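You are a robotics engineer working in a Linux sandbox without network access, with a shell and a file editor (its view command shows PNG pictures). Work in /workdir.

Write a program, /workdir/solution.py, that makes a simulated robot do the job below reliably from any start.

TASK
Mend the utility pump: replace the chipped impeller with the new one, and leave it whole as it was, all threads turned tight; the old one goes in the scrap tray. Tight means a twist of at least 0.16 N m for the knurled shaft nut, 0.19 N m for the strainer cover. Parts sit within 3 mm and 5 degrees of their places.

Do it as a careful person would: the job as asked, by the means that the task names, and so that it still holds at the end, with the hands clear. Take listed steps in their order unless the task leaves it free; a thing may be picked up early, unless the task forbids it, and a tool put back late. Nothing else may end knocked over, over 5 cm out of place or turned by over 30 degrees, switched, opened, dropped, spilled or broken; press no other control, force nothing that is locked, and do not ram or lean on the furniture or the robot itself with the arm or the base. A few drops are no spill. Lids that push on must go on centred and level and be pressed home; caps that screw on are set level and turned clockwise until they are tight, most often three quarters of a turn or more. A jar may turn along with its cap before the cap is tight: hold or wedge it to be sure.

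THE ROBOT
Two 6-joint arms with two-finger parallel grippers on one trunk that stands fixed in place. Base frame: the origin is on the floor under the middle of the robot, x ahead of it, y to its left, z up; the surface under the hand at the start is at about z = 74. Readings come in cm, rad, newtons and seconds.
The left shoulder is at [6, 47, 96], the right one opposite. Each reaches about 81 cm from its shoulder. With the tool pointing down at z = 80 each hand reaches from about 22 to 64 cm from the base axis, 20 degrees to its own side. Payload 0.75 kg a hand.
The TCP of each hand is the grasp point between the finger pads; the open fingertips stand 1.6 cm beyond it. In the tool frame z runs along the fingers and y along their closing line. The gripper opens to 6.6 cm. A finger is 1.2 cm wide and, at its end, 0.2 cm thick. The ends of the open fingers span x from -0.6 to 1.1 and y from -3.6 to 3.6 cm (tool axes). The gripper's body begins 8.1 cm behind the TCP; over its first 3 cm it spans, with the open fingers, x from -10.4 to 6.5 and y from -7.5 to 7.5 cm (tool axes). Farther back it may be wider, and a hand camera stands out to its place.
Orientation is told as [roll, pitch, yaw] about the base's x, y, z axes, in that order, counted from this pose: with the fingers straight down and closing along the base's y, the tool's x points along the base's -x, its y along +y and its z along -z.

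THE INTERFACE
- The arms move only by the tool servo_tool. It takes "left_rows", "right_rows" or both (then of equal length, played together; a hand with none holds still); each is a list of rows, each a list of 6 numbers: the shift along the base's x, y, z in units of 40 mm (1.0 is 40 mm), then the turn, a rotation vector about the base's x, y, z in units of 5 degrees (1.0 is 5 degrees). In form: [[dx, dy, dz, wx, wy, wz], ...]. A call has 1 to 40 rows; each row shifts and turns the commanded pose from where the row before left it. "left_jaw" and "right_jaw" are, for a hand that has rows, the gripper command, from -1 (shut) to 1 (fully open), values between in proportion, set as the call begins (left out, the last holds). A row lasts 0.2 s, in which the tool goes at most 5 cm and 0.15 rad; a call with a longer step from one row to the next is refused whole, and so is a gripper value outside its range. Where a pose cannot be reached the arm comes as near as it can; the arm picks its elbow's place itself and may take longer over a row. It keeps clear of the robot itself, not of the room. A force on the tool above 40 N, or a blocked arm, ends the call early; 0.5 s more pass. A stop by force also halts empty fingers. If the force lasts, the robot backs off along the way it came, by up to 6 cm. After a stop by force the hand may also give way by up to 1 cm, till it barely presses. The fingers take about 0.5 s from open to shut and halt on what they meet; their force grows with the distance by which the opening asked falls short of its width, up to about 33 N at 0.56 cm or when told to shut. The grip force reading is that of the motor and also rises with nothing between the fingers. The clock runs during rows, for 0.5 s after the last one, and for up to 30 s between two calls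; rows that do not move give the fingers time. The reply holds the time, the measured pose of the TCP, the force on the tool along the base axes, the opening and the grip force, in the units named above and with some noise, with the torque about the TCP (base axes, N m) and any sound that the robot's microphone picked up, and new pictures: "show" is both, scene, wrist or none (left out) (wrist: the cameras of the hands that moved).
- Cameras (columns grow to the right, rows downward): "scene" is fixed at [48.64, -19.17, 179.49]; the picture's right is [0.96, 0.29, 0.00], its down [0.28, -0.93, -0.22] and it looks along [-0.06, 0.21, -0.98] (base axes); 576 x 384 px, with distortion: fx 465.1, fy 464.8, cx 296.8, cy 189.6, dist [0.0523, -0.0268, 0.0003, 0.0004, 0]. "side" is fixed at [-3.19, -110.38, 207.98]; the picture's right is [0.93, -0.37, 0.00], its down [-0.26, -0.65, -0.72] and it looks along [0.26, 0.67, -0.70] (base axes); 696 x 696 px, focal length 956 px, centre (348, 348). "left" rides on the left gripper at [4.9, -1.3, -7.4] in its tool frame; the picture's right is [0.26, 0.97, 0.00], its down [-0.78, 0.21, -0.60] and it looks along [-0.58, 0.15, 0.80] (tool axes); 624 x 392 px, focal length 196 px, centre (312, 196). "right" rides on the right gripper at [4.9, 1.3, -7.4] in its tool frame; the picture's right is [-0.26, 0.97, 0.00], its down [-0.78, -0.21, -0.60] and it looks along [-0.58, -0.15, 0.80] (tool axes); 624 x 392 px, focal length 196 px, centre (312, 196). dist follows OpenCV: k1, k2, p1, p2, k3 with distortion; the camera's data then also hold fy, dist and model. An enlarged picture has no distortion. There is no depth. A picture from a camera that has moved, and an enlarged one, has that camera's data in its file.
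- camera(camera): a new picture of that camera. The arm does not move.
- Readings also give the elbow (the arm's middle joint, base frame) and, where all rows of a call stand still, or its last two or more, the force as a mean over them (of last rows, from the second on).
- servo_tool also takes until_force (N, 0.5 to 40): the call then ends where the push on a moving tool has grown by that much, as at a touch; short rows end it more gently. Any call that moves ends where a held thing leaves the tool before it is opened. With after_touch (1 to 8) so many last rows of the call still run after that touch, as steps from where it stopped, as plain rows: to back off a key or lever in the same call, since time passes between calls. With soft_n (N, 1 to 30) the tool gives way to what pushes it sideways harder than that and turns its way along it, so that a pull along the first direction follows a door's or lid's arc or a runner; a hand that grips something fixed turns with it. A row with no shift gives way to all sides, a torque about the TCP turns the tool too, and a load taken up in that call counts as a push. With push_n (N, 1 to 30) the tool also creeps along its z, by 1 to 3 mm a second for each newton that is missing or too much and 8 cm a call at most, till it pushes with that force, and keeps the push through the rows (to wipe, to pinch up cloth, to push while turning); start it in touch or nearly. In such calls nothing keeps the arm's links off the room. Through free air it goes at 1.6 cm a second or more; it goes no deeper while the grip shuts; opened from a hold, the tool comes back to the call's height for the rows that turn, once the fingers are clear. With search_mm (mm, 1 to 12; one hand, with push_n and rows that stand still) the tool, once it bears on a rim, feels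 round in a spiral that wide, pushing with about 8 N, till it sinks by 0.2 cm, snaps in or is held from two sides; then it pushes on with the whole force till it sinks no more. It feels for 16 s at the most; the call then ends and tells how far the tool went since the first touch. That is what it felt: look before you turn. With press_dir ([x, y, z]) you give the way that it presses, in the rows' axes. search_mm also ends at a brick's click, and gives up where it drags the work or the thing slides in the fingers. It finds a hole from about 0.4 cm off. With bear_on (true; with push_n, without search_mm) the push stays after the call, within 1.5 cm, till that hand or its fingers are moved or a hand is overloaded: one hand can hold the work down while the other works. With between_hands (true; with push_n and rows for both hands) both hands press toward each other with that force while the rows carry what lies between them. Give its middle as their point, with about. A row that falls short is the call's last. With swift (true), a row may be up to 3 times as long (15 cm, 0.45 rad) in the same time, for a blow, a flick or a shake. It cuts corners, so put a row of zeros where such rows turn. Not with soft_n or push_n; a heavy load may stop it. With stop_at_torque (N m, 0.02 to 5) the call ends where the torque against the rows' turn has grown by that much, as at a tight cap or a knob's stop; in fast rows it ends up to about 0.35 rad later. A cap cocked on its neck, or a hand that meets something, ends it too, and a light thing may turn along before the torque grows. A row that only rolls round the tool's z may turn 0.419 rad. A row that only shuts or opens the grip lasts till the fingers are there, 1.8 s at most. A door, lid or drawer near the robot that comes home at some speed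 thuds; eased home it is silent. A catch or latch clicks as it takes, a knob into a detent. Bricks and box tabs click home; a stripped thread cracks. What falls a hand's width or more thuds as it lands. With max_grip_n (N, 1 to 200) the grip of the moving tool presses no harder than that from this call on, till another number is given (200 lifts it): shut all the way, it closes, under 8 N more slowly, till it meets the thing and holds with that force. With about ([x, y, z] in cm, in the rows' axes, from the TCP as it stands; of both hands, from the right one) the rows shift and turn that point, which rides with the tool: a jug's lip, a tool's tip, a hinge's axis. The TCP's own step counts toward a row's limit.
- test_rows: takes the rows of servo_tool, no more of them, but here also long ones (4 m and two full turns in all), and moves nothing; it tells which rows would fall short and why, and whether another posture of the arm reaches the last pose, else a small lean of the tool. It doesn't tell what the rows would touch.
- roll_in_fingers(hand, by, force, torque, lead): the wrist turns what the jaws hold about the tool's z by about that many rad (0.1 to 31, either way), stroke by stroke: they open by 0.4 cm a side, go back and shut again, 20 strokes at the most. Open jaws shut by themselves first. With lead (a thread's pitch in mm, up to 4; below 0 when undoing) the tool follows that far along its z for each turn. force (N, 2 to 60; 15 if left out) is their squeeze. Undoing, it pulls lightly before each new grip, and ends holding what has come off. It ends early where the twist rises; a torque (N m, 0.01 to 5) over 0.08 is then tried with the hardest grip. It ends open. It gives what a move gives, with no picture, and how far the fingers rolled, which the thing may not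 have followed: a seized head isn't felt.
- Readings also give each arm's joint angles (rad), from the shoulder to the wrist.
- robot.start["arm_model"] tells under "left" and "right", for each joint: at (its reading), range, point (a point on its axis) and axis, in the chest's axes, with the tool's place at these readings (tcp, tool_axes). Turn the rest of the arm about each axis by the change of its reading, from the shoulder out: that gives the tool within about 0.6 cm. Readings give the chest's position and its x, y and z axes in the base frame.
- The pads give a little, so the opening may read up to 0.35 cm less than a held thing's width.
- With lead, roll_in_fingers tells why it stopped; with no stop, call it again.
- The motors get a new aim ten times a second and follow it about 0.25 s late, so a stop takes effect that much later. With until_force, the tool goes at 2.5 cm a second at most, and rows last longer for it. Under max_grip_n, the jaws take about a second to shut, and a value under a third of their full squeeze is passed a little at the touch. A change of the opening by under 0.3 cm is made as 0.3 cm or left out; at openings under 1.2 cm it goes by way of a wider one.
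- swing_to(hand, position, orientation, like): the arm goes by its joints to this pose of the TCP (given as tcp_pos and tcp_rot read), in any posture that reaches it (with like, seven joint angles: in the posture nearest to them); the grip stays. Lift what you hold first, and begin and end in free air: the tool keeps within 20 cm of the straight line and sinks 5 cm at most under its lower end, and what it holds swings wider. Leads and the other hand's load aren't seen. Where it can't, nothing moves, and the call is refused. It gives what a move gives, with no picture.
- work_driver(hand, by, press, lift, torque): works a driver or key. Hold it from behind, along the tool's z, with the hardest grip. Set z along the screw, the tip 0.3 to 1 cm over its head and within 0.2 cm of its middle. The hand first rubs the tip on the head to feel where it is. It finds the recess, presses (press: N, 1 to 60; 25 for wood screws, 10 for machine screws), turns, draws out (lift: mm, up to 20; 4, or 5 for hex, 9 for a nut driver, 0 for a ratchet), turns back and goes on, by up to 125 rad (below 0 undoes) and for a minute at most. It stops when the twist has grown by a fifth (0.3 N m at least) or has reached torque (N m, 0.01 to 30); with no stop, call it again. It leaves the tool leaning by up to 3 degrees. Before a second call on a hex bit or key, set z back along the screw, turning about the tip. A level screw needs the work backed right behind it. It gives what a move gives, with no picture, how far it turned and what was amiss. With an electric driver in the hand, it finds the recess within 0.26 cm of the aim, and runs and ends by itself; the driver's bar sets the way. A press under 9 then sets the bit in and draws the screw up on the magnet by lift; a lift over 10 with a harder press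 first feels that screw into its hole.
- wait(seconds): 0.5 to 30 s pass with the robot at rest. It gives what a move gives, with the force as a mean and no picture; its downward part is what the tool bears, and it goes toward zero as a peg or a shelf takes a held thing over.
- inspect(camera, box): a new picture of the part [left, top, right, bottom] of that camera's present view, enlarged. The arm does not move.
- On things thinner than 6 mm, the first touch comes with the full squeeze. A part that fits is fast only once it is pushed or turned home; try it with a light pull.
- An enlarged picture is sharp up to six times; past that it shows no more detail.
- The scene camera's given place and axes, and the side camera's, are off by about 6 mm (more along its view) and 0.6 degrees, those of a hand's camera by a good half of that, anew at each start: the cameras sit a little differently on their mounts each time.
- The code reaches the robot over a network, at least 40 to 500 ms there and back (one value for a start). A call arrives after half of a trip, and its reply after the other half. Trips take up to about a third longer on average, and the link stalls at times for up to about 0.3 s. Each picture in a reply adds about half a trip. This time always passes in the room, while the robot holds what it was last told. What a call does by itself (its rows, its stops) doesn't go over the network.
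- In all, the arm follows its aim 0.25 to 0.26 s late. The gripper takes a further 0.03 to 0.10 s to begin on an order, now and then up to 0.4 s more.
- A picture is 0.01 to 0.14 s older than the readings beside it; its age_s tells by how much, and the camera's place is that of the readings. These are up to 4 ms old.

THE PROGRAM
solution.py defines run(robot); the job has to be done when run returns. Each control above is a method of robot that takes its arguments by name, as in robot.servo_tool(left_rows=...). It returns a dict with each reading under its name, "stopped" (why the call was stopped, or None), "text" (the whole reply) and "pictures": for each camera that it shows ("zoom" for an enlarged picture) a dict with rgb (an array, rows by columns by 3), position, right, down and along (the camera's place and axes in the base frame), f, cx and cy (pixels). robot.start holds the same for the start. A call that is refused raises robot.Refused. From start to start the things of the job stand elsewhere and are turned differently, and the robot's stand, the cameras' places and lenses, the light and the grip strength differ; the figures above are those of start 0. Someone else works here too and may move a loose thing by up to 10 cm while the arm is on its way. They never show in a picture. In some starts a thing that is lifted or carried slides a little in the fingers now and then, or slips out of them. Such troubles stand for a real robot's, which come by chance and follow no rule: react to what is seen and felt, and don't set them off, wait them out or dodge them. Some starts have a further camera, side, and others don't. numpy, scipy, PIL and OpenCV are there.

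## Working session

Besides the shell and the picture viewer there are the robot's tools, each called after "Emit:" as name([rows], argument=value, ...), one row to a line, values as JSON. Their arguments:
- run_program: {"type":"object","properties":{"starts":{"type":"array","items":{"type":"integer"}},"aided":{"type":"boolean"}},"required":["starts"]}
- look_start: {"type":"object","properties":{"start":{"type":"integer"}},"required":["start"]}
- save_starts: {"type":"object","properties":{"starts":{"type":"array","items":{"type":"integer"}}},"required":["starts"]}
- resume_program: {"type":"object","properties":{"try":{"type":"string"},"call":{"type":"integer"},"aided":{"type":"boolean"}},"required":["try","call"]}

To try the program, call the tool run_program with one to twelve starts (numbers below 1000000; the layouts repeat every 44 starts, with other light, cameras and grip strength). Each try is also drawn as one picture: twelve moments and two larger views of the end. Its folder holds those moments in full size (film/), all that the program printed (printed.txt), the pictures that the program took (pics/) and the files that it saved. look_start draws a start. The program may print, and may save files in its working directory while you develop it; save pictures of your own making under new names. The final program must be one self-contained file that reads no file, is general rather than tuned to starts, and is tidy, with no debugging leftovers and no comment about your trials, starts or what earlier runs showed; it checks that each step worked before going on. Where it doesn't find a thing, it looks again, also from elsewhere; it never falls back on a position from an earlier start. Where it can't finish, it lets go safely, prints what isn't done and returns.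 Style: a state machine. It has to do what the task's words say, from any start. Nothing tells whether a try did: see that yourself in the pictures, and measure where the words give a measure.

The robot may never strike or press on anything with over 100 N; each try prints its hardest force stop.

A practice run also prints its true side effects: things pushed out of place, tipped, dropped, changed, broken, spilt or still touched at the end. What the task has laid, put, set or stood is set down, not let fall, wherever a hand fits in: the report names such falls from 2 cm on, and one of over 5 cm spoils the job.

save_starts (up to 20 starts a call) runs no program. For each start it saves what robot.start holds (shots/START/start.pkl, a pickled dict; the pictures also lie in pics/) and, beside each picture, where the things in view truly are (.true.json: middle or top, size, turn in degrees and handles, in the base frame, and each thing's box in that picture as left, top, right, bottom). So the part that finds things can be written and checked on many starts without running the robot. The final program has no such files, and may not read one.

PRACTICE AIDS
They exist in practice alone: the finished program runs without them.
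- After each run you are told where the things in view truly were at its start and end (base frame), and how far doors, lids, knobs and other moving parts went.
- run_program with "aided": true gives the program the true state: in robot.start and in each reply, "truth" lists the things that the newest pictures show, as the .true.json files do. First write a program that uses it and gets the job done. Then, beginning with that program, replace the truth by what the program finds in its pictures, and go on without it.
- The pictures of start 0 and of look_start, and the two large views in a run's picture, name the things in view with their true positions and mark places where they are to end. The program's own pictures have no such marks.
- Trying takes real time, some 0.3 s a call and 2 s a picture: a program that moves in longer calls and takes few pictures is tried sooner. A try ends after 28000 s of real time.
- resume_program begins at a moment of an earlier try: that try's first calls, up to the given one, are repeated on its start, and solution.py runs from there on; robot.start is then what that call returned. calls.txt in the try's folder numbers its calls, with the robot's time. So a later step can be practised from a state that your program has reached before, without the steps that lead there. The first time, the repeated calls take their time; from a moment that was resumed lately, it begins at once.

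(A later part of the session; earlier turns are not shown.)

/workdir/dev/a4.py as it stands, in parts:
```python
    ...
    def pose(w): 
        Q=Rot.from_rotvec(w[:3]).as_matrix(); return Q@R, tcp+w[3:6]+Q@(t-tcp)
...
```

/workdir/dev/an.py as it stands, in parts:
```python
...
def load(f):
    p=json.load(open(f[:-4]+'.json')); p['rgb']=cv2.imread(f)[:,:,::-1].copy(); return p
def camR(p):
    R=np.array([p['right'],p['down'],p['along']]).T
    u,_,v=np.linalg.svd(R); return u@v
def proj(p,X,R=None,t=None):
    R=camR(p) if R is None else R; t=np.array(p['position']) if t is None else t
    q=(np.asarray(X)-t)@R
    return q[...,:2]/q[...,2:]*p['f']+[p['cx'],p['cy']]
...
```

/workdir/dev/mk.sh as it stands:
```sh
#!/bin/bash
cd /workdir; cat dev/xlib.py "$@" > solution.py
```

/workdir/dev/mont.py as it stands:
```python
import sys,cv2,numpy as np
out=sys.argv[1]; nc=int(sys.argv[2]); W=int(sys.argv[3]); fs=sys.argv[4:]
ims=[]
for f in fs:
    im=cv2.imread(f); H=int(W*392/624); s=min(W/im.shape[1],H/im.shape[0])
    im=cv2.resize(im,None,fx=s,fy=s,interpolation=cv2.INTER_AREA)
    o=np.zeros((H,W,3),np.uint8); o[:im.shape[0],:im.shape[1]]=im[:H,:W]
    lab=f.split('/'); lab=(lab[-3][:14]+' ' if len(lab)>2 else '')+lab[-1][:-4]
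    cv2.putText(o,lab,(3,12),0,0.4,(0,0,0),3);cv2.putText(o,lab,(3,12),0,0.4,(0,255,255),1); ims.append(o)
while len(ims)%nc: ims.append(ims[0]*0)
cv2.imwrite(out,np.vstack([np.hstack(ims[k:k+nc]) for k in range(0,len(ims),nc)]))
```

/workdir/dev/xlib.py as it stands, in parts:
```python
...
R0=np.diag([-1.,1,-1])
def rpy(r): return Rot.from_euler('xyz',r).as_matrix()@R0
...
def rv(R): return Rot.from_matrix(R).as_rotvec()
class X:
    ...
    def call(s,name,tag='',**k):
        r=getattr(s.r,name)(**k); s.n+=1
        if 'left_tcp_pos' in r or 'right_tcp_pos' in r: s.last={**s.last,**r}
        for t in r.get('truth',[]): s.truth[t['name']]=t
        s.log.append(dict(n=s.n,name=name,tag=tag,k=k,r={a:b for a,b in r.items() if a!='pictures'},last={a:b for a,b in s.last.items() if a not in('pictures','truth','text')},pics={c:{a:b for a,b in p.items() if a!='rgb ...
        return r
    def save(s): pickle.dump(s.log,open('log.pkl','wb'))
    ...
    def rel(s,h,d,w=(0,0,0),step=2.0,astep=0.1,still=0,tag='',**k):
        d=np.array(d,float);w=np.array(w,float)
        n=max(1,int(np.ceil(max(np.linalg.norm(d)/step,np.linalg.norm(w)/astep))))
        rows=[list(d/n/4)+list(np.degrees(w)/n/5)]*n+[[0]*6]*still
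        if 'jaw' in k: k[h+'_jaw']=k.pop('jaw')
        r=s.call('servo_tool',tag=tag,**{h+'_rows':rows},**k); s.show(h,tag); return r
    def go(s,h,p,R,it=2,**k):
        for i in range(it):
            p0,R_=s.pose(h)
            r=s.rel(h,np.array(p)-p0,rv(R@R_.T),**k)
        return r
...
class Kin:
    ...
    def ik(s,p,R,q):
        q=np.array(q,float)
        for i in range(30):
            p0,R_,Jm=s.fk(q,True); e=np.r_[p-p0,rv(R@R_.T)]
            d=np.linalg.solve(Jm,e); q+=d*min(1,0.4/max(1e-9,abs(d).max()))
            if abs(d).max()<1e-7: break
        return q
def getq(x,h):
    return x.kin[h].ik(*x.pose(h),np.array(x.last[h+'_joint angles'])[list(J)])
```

```bash
cd /workdir; cat > dev/e5.py <<'E'
def run(robot):
    x=X(robot); c=np.array(x.truth['strainer cover']['centre']); h='left'
    x.kin={a:Kin(robot.start,a) for a in('left','right')}; K=x.kin[h]
    pc,Rc=x.pose(h)
    x.go('right',[30,-35,105],R0,it=1,step=3)
    p1=np.array([c[0],c[1]+13,101.]); x.rel(h,p1-pc,rv(R0@Rc.T),still=3); pc,Rc=p1,R0
    p1=np.array([c[0],c[1]+13,92.]); x.rel(h,p1-pc,rv(R0@Rc.T),still=3); pc,Rc=p1,R0
    def step(d,n=1,still=0):
        nonlocal pc
        d=np.array(d,float)
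        x.call('servo_tool',left_rows=[list(d/n/4)+[0,0,0]]*n+[[0]*6]*still); pc=pc+d
        p,R=x.pose(h); q=getq(x,h)
        print(d,n,still,'p-pc',(p-pc).round(2),np.degrees(rv(R@Rc.T)).round(1),'lag',(1000*(K.ik(pc,Rc,q)-q)).round().astype(int),np.round(x.last['left_ft_force']))
    for i in range(12): step([0,0,-0.15])
    for i in range(3): step([0,0,0],still=4)
    for i in range(5): step([0,0,-0.3],6,2)
    for i in range(8): step([0.1,0,0])
    for i in range(10): step([-0.1,0,0])
    for i in range(8): step([0,0.1,0])
    x.save()
E
dev/mk.sh dev/e5.py
```

```text
(no output)
```

Emit:
run_program(starts=[0], aided=true)

```text
start 0: the program ran to its end; ended at 53 s after 49 calls; force stops 0; side effects: none; picture: runs/008_start0/film.png
truly, at the start (base frame, cm): new impeller middle [31.0, -2.5, 76.9], turned -90.0 degrees; strainer cover middle [38.5, 10.0, 90.3], turned -90.0 degrees; scrap tray inside top [63.9, -21.5, 74.4], turned -91.0 degrees; utility pump middle [40.0, 10.0, 83.0], turned -90.0 degrees; pump repair board middle [36.5, 10.0, 75.5], turned -90.0 degrees; leaflet middle [65.4, 8.5, 87.3], turned -80.0 degrees
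truly, at the end (base frame, cm): new impeller middle [31.0, -2.5, 76.9], turned -90.0 degrees; strainer cover middle [38.5, 10.0, 90.3], turned -90.0 degrees; scrap tray inside top [63.9, -21.5, 74.4], turned -91.0 degrees; utility pump middle [40.0, 10.0, 83.0], turned -90.0 degrees; pump repair board middle [36.5, 10.0, 75.5], turned -90.0 degrees; leaflet middle [65.4, 8.5, 87.3], turned -80.0 degrees
7] [-0.4 -0.1 -0.1] lag [  1  22 -16  -5   0   5] [-4.  3.  2.]
[0.1 0.  0. ] 1 0 p-pc [-0.49  0.2   0.36] [-0.3  0.1 -0.1] lag [ -1  22 -19  -5   0   4] [-6.  4.  1.]
[0.1 0.  0. ] 1 0 p-pc [-0.59  0.22  0.25] [-0.3  0.2 -0.2] lag [ -1  22 -24  -7   3   5] [-6.  3.  1.]
[0.1 0.  0. ] 1 0 p-pc [-0.65  0.2   0.18] [-0.2  0.2 -0.2] lag [ -3  21 -25  -5   4   2] [-7.  5.  1.]
[0.1 0.  0. ] 1 0 p-pc [-0.54  0.28  0.22] [-0.3  0.2 -0.2] lag [  1  21 -24  -7   3   7] [-8.  5. -0.]
[0.1 0.  0. ] 1 0 p-pc [-0.5   0.24  0.21] [-0.3  0.1 -0.2] lag [  0  20 -23  -5   5   5] [-8.  4.  0.]
[0.1 0.  0. ] 1 0 p-pc [-0.54  0.3   0.18] [-0.3  0.2 -0.2] lag [  1  21 -25  -7   5   7] [-8.  5.  0.]
[-0.1  0.   0. ] 1 0 p-pc [-0.39  0.27  0.23] [-0.3  0.1 -0.2] lag [  2  18 -20  -5   3   8] [-2.  0.  0.]
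[-0.1  0.   0. ] 1 0 p-pc [-0.26  0.25  0.22] [-0.3  0.1 -0.2] lag [  4  15 -15  -5   2   9] [-2.  0. -0.]
[-0.1  0.   0. ] 1 0 p-pc [-0.17  0.25  0.21] [-0.3  0.1 -0.2] lag [  5  13 -12  -5   1  10] [ 4. -3.  0.]
[-0.1  0.   0. ] 1 0 p-pc [-0.07  0.25  0.19] [-0.3  0.1 -0.2] lag [ 6 10 -8 -5  0 12] [ 4. -2.  0.]
[-0.1  0.   0. ] 1 0 p-pc [0.02 0.25 0.19] [-0.3  0.1 -0.2] lag [ 8  8 -5 -5 -1 13] [ 3. -3.  1.]
[-0.1  0.   0. ] 1 0 p-pc [-0.04  0.36  0.02] [-0.2  0.3 -0.2] lag [10  6 -8 -7 -1 16] [ 6. -4. -0.]
[-0.1  0.   0. ] 1 0 p-pc [0.02 0.32 0.02] [-0.2  0.3 -0.1] lag [10  3 -5 -7 -2 15] [ 6. -3. -1.]
[-0.1  0.   0. ] 1 0 p-pc [-0.05  0.35 -0.13] [ 0.   0.5 -0.1] lag [ 9  1 -6 -6 -2 14] [ 7. -5. -1.]
[-0.1  0.   0. ] 1 0 p-pc [-0.1   0.43 -0.28] [ 0.1  0.7 -0.1] lag [10 -1 -9 -6 -1 15] [ 8. -4. -2.]
[-0.1  0.   0. ] 1 0 p-pc [-0.12  0.44 -0.27] [ 0.1  0.7 -0.1] lag [ 10   0 -10  -6  -1  15] [ 8. -4. -3.]
[0.  0.1 0. ] 1 0 p-pc [-0.13  0.34 -0.27] [ 0.1  0.7 -0.1] lag [ 8 -2 -8 -6 -1 13] [ 8. -5. -2.]
[0.  0.1 0. ] 1 0 p-pc [-0.17  0.26 -0.24] [ 0.1  0.7 -0.1] lag [ 5 -2 -7 -6 -3 10] [ 9. -6. -2.]
[0.  0.1 0. ] 1 0 p-pc [-0.23  0.18 -0.22] [ 0.1  0.7 -0.1] lag [ 3 -1 -6 -6 -3  8] [ 9. -6. -2.]
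[0.  0.1 0. ] 1 0 p-pc [-0.23  0.09 -0.21] [ 0.1  0.7 -0.1] lag [ 1 -3 -4 -6 -4  6] [ 8. -5. -3.]
[0.  0.1 0. ] 1 0 p-pc [-0.28  0.02 -0.18] [ 0.1  0.7 -0.1] lag [-1 -2 -3 -6 -5  4] [ 8. -6. -3.]
[0.  0.1 0. ] 1 0 p-pc [-0.36 -0.02 -0.23] [ 0.1  0.7 -0.2] lag [-3 -2 -6 -6 -3  3] [ 8. -7. -2.]
[0.  0.1 0. ] 1 0 p-pc [-0.36 -0.05 -0.29] [ 0.1  0.7 -0.2] lag [-4 -3 -6 -6 -2  2] [ 7. -6. -2.]
[0.  0.1 0. ] 1 0 p-pc [-0.33 -0.01 -0.22] [ 0.   0.6 -0.2] lag [-2 -1 -7 -7  0  4] [ 8. -7. -2.]
```

```bash
cd /workdir; head -24 runs/008_start0/printed.txt
```

```text
1  t 2.6 r [29.87, -35.17, 105.75] [0.007, 0.004, -0.003] F [6.3, 3.9, 2.9] M [-0.11, 0.11, -0.1] w 6.59 0.0 
2  t 5.0 l [38.62, 22.85, 100.61] [0.004, 0.012, -0.002] F [8.4, -7.8, 0.9] M [0.07, 0.02, 0.1] w 6.59 0.1 
3  t 7.2 l [38.38, 23.09, 92.49] [-0.01, -0.005, 0.0] F [0.5, -0.8, 3.6] M [0.12, 0.07, 0.06] w 6.59 0.1 
[ 0.    0.   -0.15] 1 0 p-pc [-0.12  0.1   0.46] [-0.6 -0.3 -0. ] lag [ 3 17 -8 -6  1  5] [ 0. -1.  4.]
[ 0.    0.   -0.15] 1 0 p-pc [-0.09  0.1   0.47] [-0.5 -0.3 -0. ] lag [ 3 16 -6 -5  0  5] [ 0. -0.  2.]
[ 0.    0.   -0.15] 1 0 p-pc [-0.11  0.11  0.5 ] [-0.6 -0.3 -0. ] lag [ 3 17 -7 -6  0  5] [ 1. -0.  3.]
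[ 0.    0.   -0.15] 1 0 p-pc [-0.07  0.07  0.56] [-0.6 -0.4 -0. ] lag [ 3 18 -5 -5  0  5] [-0. -1.  4.]
[ 0.    0.   -0.15] 1 0 p-pc [-0.06  0.06  0.64] [-0.6 -0.4 -0. ] lag [ 3 18 -4 -5 -3  5] [ 0. -1.  4.]
[ 0.    0.   -0.15] 1 0 p-pc [-0.04  0.05  0.62] [-0.6 -0.4 -0. ] lag [ 3 17 -3 -5 -2  5] [0. 0. 3.]
[ 0.    0.   -0.15] 1 0 p-pc [-0.13  0.13  0.56] [-0.6 -0.3 -0.1] lag [ 3 19 -8 -5 -1  7] [ 0. -1.  4.]
[ 0.    0.   -0.15] 1 0 p-pc [-0.12  0.11  0.61] [-0.6 -0.3 -0.1] lag [ 3 20 -7 -5 -2  7] [-0. -1.  4.]
[ 0.    0.   -0.15] 1 0 p-pc [-0.13  0.13  0.52] [-0.6 -0.3 -0. ] lag [ 3 19 -9 -5  1  5] [ 0. -1.  4.]
[ 0.    0.   -0.15] 1 0 p-pc [-0.15  0.12  0.56] [-0.6 -0.3 -0. ] lag [ 2 20 -9 -5  0  5] [ 0. -1.  4.]
[ 0.    0.   -0.15] 1 0 p-pc [-0.15  0.13  0.5 ] [-0.6 -0.3 -0. ] lag [  3  19 -10  -5   2   5] [-0.  0.  4.]
[ 0.    0.   -0.15] 1 0 p-pc [-0.14  0.14  0.57] [-0.6 -0.4 -0. ] lag [  3  21 -10  -5   1   5] [-1. -1.  4.]
[0. 0. 0.] 1 4 p-pc [-0.15  0.15  0.53] [-0.6 -0.3 -0. ] lag [  3  20 -10  -6   0   6] [ 0. -0.  2.]
[0. 0. 0.] 1 4 p-pc [-0.2   0.15  0.5 ] [-0.6 -0.3 -0. ] lag [  3  20 -12  -6   1   5] [-1. -1.  4.]
[0. 0. 0.] 1 4 p-pc [-0.19  0.18  0.43] [-0.5 -0.2 -0. ] lag [  3  18 -12  -5   1   5] [-4.  1.  2.]
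[ 0.   0.  -0.3] 6 2 p-pc [-0.12  0.13  0.54] [-0.6 -0.3 -0. ] lag [ 3 19 -8 -6 -1  6] [-1.  0.  3.]
[ 0.   0.  -0.3] 6 2 p-pc [-0.05  0.09  0.61] [-0.6 -0.3 -0. ] lag [ 4 18 -4 -6 -4  6] [ 0. -1.  4.]
[ 0.   0.  -0.3] 6 2 p-pc [-0.12  0.14  0.5 ] [-0.6 -0.3 -0. ] lag [ 4 19 -9 -6  1  6] [-1.  1.  2.]
[ 0.   0.  -0.3] 6 2 p-pc [-0.05  0.09  0.42] [-0.6 -0.3 -0. ] lag [ 4 15 -7 -6  2  6] [-1. -0.  4.]
[ 0.   0.  -0.3] 6 2 p-pc [-0.14  0.14  0.55] [-0.6 -0.3 -0. ] lag [  3  20 -10  -6   0   6] [ 1. -0.  3.]
[0.1 0.  0. ] 1 0 p-pc [-0.26  0.16  0.51] [-0.5 -0.2 -0. ] lag [  1  21 -13  -5   0   4] [-4.  0.  2.]
```

```bash
cd /workdir; python3 dev/mont.py m.png 5 380 $(for i in $(seq 0 19); do echo shots/$i/pics/000_left.png; done)
```

```text
(no output)
```

View /workdir/m.png

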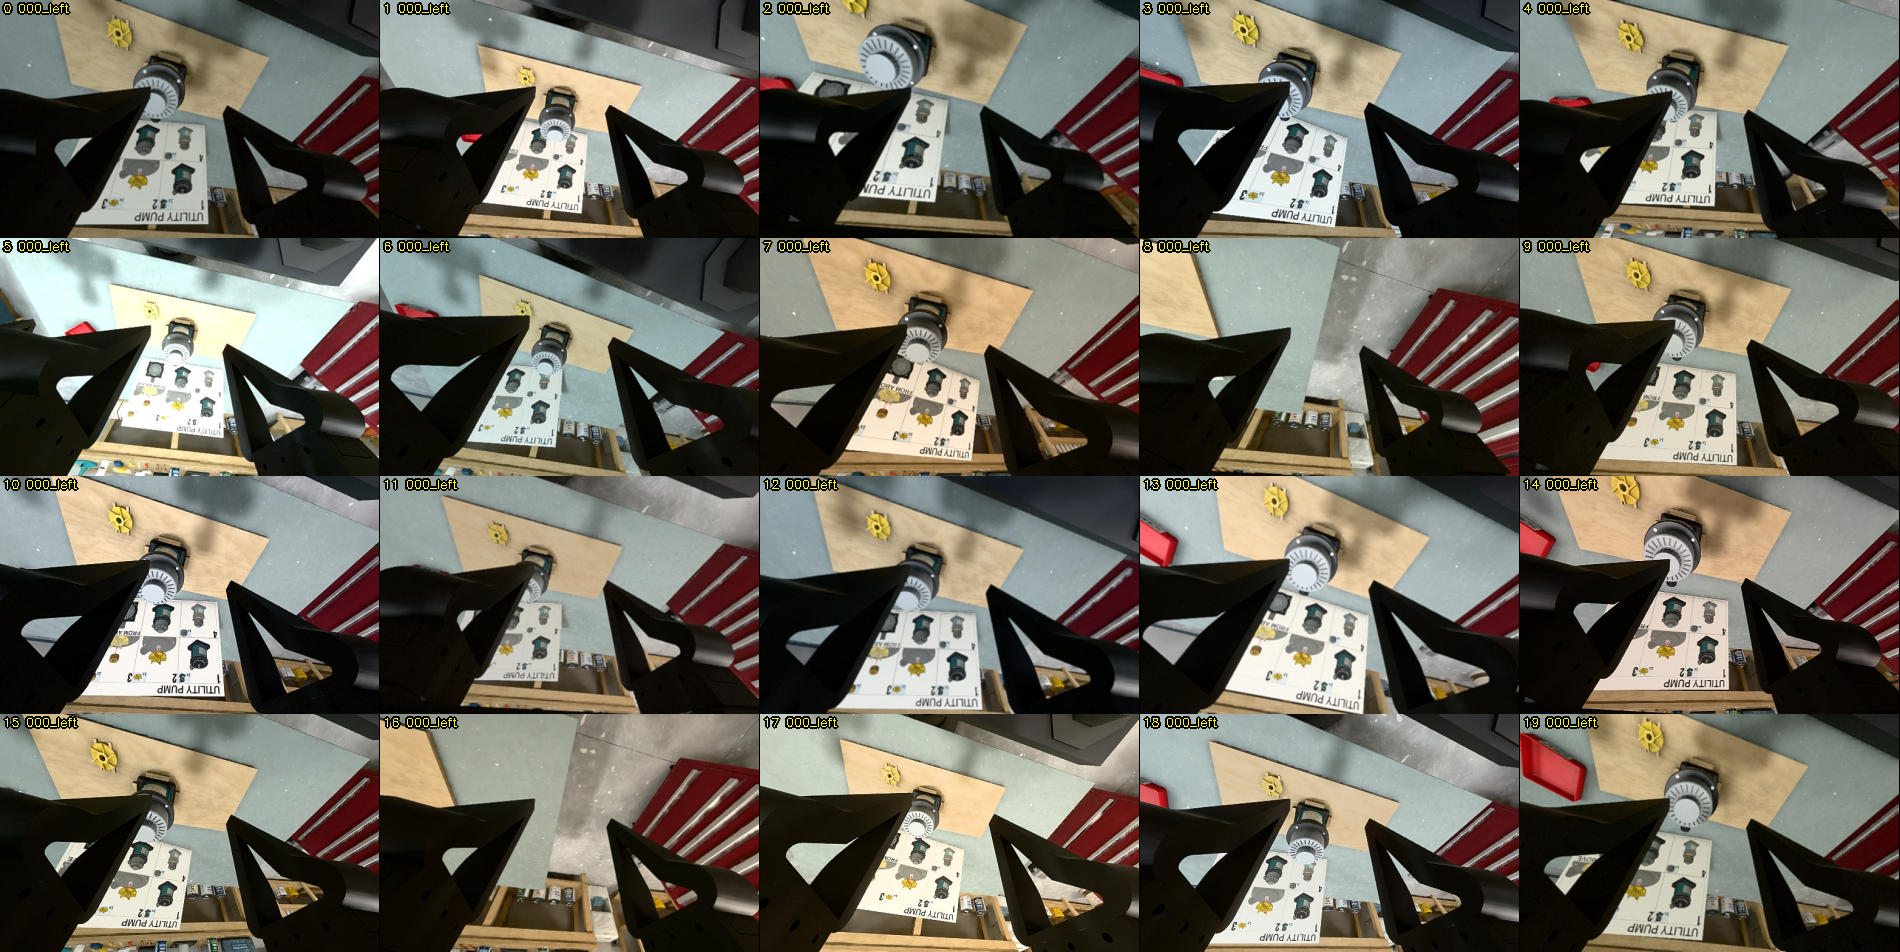

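```bash
cd /workdir/dev; cat > a5.py <<'E'
from an import *
from xlib import *
for i in range(20):
    s=pickle.load(open(f'../shots/{i}/start.pkl','rb'))
    o=''
    for h in('left','right'):
        p=s['pictures'][h]; R=rpy(s[h+'_tcp_rot'])
        o+=f" | {p['rgb'].shape[:2]} f{p['f']} {p['cx']},{p['cy']} {p.get('dist','')} {(R.T@(p['position']-s[h+'_tcp_pos'])).round(2)} {(R.T@p['along']).round(3)}"
    print(i,o, s['pictures']['scene'].get('dist'))
E
python3 a5.py
```

```text
0  | (392, 624) f195.6 312.0,196.0  [ 4.82 -1.2  -7.44] [-0.577  0.153  0.802] | (392, 624) f195.6 312.0,196.0  [ 4.77  1.31 -7.36] [-0.578 -0.152  0.802] [ 0.052 -0.027  0.     0.     0.   ]
1  | (392, 624) f195.6 312.0,196.0  [ 4.8  -1.35 -7.41] [-0.575  0.153  0.804] | (392, 624) f195.6 312.0,196.0  [ 4.82  1.18 -7.35] [-0.576 -0.152  0.803] [ 0.052 -0.027  0.     0.     0.   ]
2  | (392, 624) f195.6 312.0,196.0  [ 4.89 -1.38 -7.41] [-0.577  0.152  0.802] | (392, 624) f195.6 312.0,196.0  [ 4.93  1.21 -7.36] [-0.577 -0.152  0.802] [ 0.052 -0.027  0.     0.     0.   ]
3  | (392, 624) f195.6 312.0,196.0  [ 4.87 -1.17 -7.43] [-0.577  0.151  0.803] | (392, 624) f195.6 312.0,196.0  [ 4.82  1.38 -7.33] [-0.576 -0.154  0.802] [ 0.052 -0.027  0.     0.     0.   ]
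4  | (392, 624) f195.6 312.0,196.0  [ 4.86 -1.16 -7.43] [-0.576  0.153  0.803] | (392, 624) f195.6 312.0,196.0  [ 4.94  1.43 -7.24] [-0.576 -0.152  0.803] [ 0.052 -0.027  0.     0.     0.   ]
5  | (392, 624) f195.6 312.0,196.0  [ 4.83 -1.21 -7.41] [-0.578  0.15   0.802] | (392, 624) f195.6 312.0,196.0  [ 4.79  1.34 -7.39] [-0.577 -0.153  0.802] [ 0.052 -0.027  0.     0.     0.   ]
6  | (392, 624) f195.6 312.0,196.0  [ 4.75 -1.31 -7.46] [-0.577  0.153  0.802] | (392, 624) f195.6 312.0,196.0  [ 4.76  1.24 -7.34] [-0.578 -0.153  0.801] [ 0.052 -0.027  0.     0.     0.   ]
7  | (392, 624) f195.6 312.0,196.0  [ 4.93 -1.33 -7.43] [-0.577  0.152  0.802] | (392, 624) f195.6 312.0,196.0  [ 4.95  1.28 -7.36] [-0.576 -0.153  0.803] [ 0.052 -0.027  0.     0.     0.   ]
8  | (392, 624) f195.6 312.0,196.0  [ 4.74 -1.36 -7.38] [-0.577  0.152  0.802] | (392, 624) f195.6 312.0,196.0  [ 4.82  1.21 -7.35] [-0.577 -0.155  0.802] [ 0.052 -0.027  0.     0.     0.   ]
9  | (392, 624) f195.6 312.0,196.0  [ 4.87 -1.13 -7.47] [-0.577  0.153  0.802] | (392, 624) f195.6 312.0,196.0  [ 4.78  1.41 -7.35] [-0.576 -0.152  0.803] [ 0.052 -0.027  0.     0.     0.   ]
10  | (392, 624) f195.6 312.0,196.0  [ 4.96 -1.36 -7.44] [-0.575  0.156  0.803] | (392, 624) f195.6 312.0,196.0  [ 4.97  1.23 -7.35] [-0.576 -0.15   0.804] [ 0.052 -0.027  0.     0.     0.   ]
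11  | (392, 624) f195.6 312.0,196.0  [ 4.86 -1.37 -7.42] [-0.577  0.153  0.802] | (392, 624) f195.6 312.0,196.0  [ 4.89  1.18 -7.33] [-0.577 -0.153  0.802] [ 0.052 -0.027  0.     0.     0.   ]
12  | (392, 624) f195.6 312.0,196.0  [ 4.88 -1.15 -7.45] [-0.577  0.152  0.803] | (392, 624) f195.6 312.0,196.0  [ 4.84  1.4  -7.31] [-0.577 -0.154  0.802] [ 0.052 -0.027  0.     0.     0.   ]
13  | (392, 624) f195.6 312.0,196.0  [ 4.77 -1.32 -7.44] [-0.577  0.152  0.802] | (392, 624) f195.6 312.0,196.0  [ 4.78  1.21 -7.35] [-0.576 -0.154  0.803] [ 0.052 -0.027  0.     0.     0.   ]
14  | (392, 624) f195.6 312.0,196.0  [ 4.9  -1.38 -7.45] [-0.576  0.151  0.803] | (392, 624) f195.6 312.0,196.0  [ 4.97  1.2  -7.35] [-0.577 -0.152  0.802] [ 0.052 -0.027  0.     0.     0.   ]
15  | (392, 624) f195.6 312.0,196.0  [ 4.99 -1.28 -7.43] [-0.577  0.151  0.803] | (392, 624) f195.6 312.0,196.0  [ 4.98  1.34 -7.33] [-0.576 -0.153  0.803] [ 0.052 -0.027  0.     0.     0.   ]
16  | (392, 624) f195.6 312.0,196.0  [ 4.97 -1.26 -7.44] [-0.577  0.152  0.803] | (392, 624) f195.6 312.0,196.0  [ 4.95  1.35 -7.36] [-0.577 -0.155  0.802] [ 0.052 -0.027  0.     0.     0.   ]
17  | (392, 624) f195.6 312.0,196.0  [ 4.85 -1.2  -7.45] [-0.577  0.153  0.802] | (392, 624) f195.6 312.0,196.0  [ 4.81  1.38 -7.36] [-0.577 -0.153  0.802] [ 0.052 -0.027  0.     0.     0.   ]
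18  | (392, 624) f195.6 312.0,196.0  [ 4.81 -1.35 -7.46] [-0.578  0.154  0.802] | (392, 624) f195.6 312.0,196.0  [ 4.83  1.2  -7.35] [-0.577 -0.151  0.803] [ 0.052 -0.027  0.     0.     0.   ]
19  | (392, 624) f195.6 312.0,196.0  [ 4.92 -1.38 -7.43] [-0.577  0.152  0.803] | (392, 624) f195.6 312.0,196.0  [ 4.96  1.26 -7.35] [-0.577 -0.154  0.802] [ 0.052 -0.027  0.     0.     0.   ]
```

```bash
cd /workdir/dev; cat > a6.py <<'E'
from an import *
from xlib import *
L=pickle.load(open('../runs/004_start0/log.pkl','rb'))
for e in L:
    for c,p in e['pics'].items():
        if np.linalg.norm(p['position']-e['last']['left_tcp_pos'])<12:
            R=rpy(e['last']['left_tcp_rot']); print(e['n'],c,R.T@(p['position']-e['last']['left_tcp_pos']),(R.T@camR(p)).T.ravel().round(4),p['f'],p['cx'],p['cy'])
d='../runs/004_start0/pics/'
for f in('006_zoom','007_zoom','010_zoom'):
    p=load(d+f+'.png'); g=cv2.GaussianBlur(p['rgb'].mean(2).astype(np.float32),(0,0),0.7)
    g=cv2.resize(g,None,fx=4,fy=4,interpolation=cv2.INTER_CUBIC)
    m=(g<75).astype(np.uint8)
    for c in cv2.findContours(m,cv2.RETR_EXTERNAL,cv2.CHAIN_APPROX_NONE)[0]:
        if cv2.contourArea(c)>5e4: print(f,((cv2.approxPolyDP(c,5,True)[:,0]+.5)/4).round(1).tolist())
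E
python3 a6.py
```

```text
4 left [ 4.81  -1.234 -7.434] [ 0.257  0.967 -0.    -0.775  0.205 -0.598 -0.578  0.154  0.801] 195.6 312.0 196.0
5 zoom [ 4.81  -1.234 -7.434] [ 0.257  0.967 -0.001 -0.775  0.205 -0.598 -0.578  0.154  0.801] 1173.4 672.0 457.0
6 zoom [ 4.81  -1.224 -7.424] [ 0.257  0.967 -0.001 -0.775  0.205 -0.598 -0.578  0.154  0.801] 1173.4 -78.0 277.0
8 zoom [ 4.784 -1.209 -7.444] [ 0.258  0.966 -0.001 -0.775  0.206 -0.597 -0.577  0.154  0.802] 1173.4 312.0 367.0
13 left [ 4.812 -1.208 -7.434] [ 0.256  0.967 -0.    -0.775  0.205 -0.597 -0.577  0.153  0.802] 195.6 312.0 196.0
16 left [ 4.809 -1.2   -7.403] [ 0.256  0.967 -0.001 -0.776  0.205 -0.597 -0.577  0.153  0.802] 195.6 312.0 196.0
19 left [ 4.784 -1.225 -7.418] [ 0.257  0.967  0.    -0.775  0.206 -0.598 -0.578  0.153  0.802] 195.6 312.0 196.0
21 left [ 4.798 -1.385 -7.427] [ 0.257  0.967  0.001 -0.776  0.207 -0.596 -0.576  0.152  0.803] 195.6 312.0 196.0
006_zoom [[294.6, 139.9], [274.4, 134.9], [0.1, 167.6], [0.1, 391.9], [214.6, 391.9], [288.4, 247.9]]
007_zoom [[291.4, 141.6], [246.4, 228.9], [277.4, 391.9], [623.9, 391.9], [623.9, 324.6], [309.4, 144.9], [293.1, 140.6]]
010_zoom [[383.9, 160.6], [352.6, 256.1], [357.4, 391.9], [623.9, 391.9], [623.9, 318.6], [400.1, 162.6]]
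010_zoom [[269.6, 130.6], [255.6, 126.1], [0.1, 215.9], [0.1, 391.9], [199.6, 391.9], [245.1, 229.1]]
```

```bash
cd /workdir/dev; cat > a7.py <<'E'
from an import *
from xlib import *
C=Rot.from_matrix(np.array([[0.257,0.9665,0],[-0.775,0.2055,-0.5975],[-0.577,0.153,0.802]]).T).as_matrix()
P6=dict(f=1173.4,cx=672,cy=457);P7=dict(f=1173.4,cx=-78,cy=277);P10=dict(f=1173.4,cx=312,cy=367)
obs=[(P6,1,-1,6.59,(294.6,139.9)),(P6,-1,-1,6.59,(288.4,247.9)),(P7,1,1,6.59,(291.8,141.2)),(P7,-1,1,6.59,(246.4,228.9)),(P10,1,-1,1.04,(269.6,130.6)),(P10,1,1,1.04,(383.9,160.6)),(P10,-1,1,1.04,(352.6,256.1))]
def res(v): return np.concatenate([proj(p,[sx*v[3],sy*(w/2+v[4]),1.6],Rot.from_rotvec(v[5:]).as_matrix()@C,v[:3])-u for p,sx,sy,w,u in obs]+[v[5:]/0.006*0.5])
o=least_squares(res,[4.86,-1.28,-7.43,.6,0,0,0,0]);print(o.x,np.degrees(o.x[5:]),o.fun)
v=o.x; Cc=Rot.from_rotvec(v[5:]).as_matrix()@C
def plane(p,u1,u2):
    r=[Cc@np.r_[(np.array(u)-[p['cx'],p['cy']])/p['f'],1] for u in(u1,u2)]; n=np.cross(*r); return n/np.linalg.norm(n),r
def back(p,u,y):
    r=Cc@np.r_[(np.array(u)-[p['cx'],p['cy']])/p['f'],1]; return v[:3]+r*(y-v[1])/r[1]
def line(a,b):
    d=np.cross(a[0],b[0]); return d/-d[2]
print('left top',line(plane(P6,(274.4,134.9),(0.1,167.6)),plane(P10,(255.6,126.1),(0.1,215.9))))
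print('right top',line(plane(P7,(309.4,144.9),(623.9,324.6)),plane(P10,(400.1,162.6),(623.9,318.6))))
print('right far',line(plane(P7,(246.4,228.9),(277.4,391.9)),plane(P10,(352.6,256.1),(357.4,391.9))))
print('left far',back(P6,(214.6,391.9),-3.295-v[4]),'right far',back(P7,(277.4,391.9),3.295+v[4]))
for p,u in((P6,(274.4,134.9)),(P7,(309.4,144.9)),(P10,(255.6,126.1)),(P10,(400.1,162.6))):
    r=Cc@np.r_[(np.array(u)-[p['cx'],p['cy']])/p['f'],1]; print(v[:3]+r*(1.6-v[2])/r[2])
E
python3 a7.py
```

```text
[ 4.781 -1.245 -7.524  0.495 -0.013  0.002 -0.002  0.002] [ 0.086 -0.105  0.112] [ 0.825  0.613 -0.93   0.047  0.228  0.131 -0.332  0.852 -0.302  0.773  0.436 -1.367  0.011 -1.074  0.125 -0.152  0.163]
left top [ 0.193 -0.454 -1.   ]
right top [ 0.198  0.469 -1.   ]
right far [-0.37  0.11 -1.  ]
left far [-0.67  -3.282 -0.371] right far [-0.857  3.282 -0.272]
[ 0.499 -3.449  1.6  ]
[0.501 3.448 1.6  ]
[ 0.512 -0.63   1.6  ]
[0.499 0.647 1.6  ]
```

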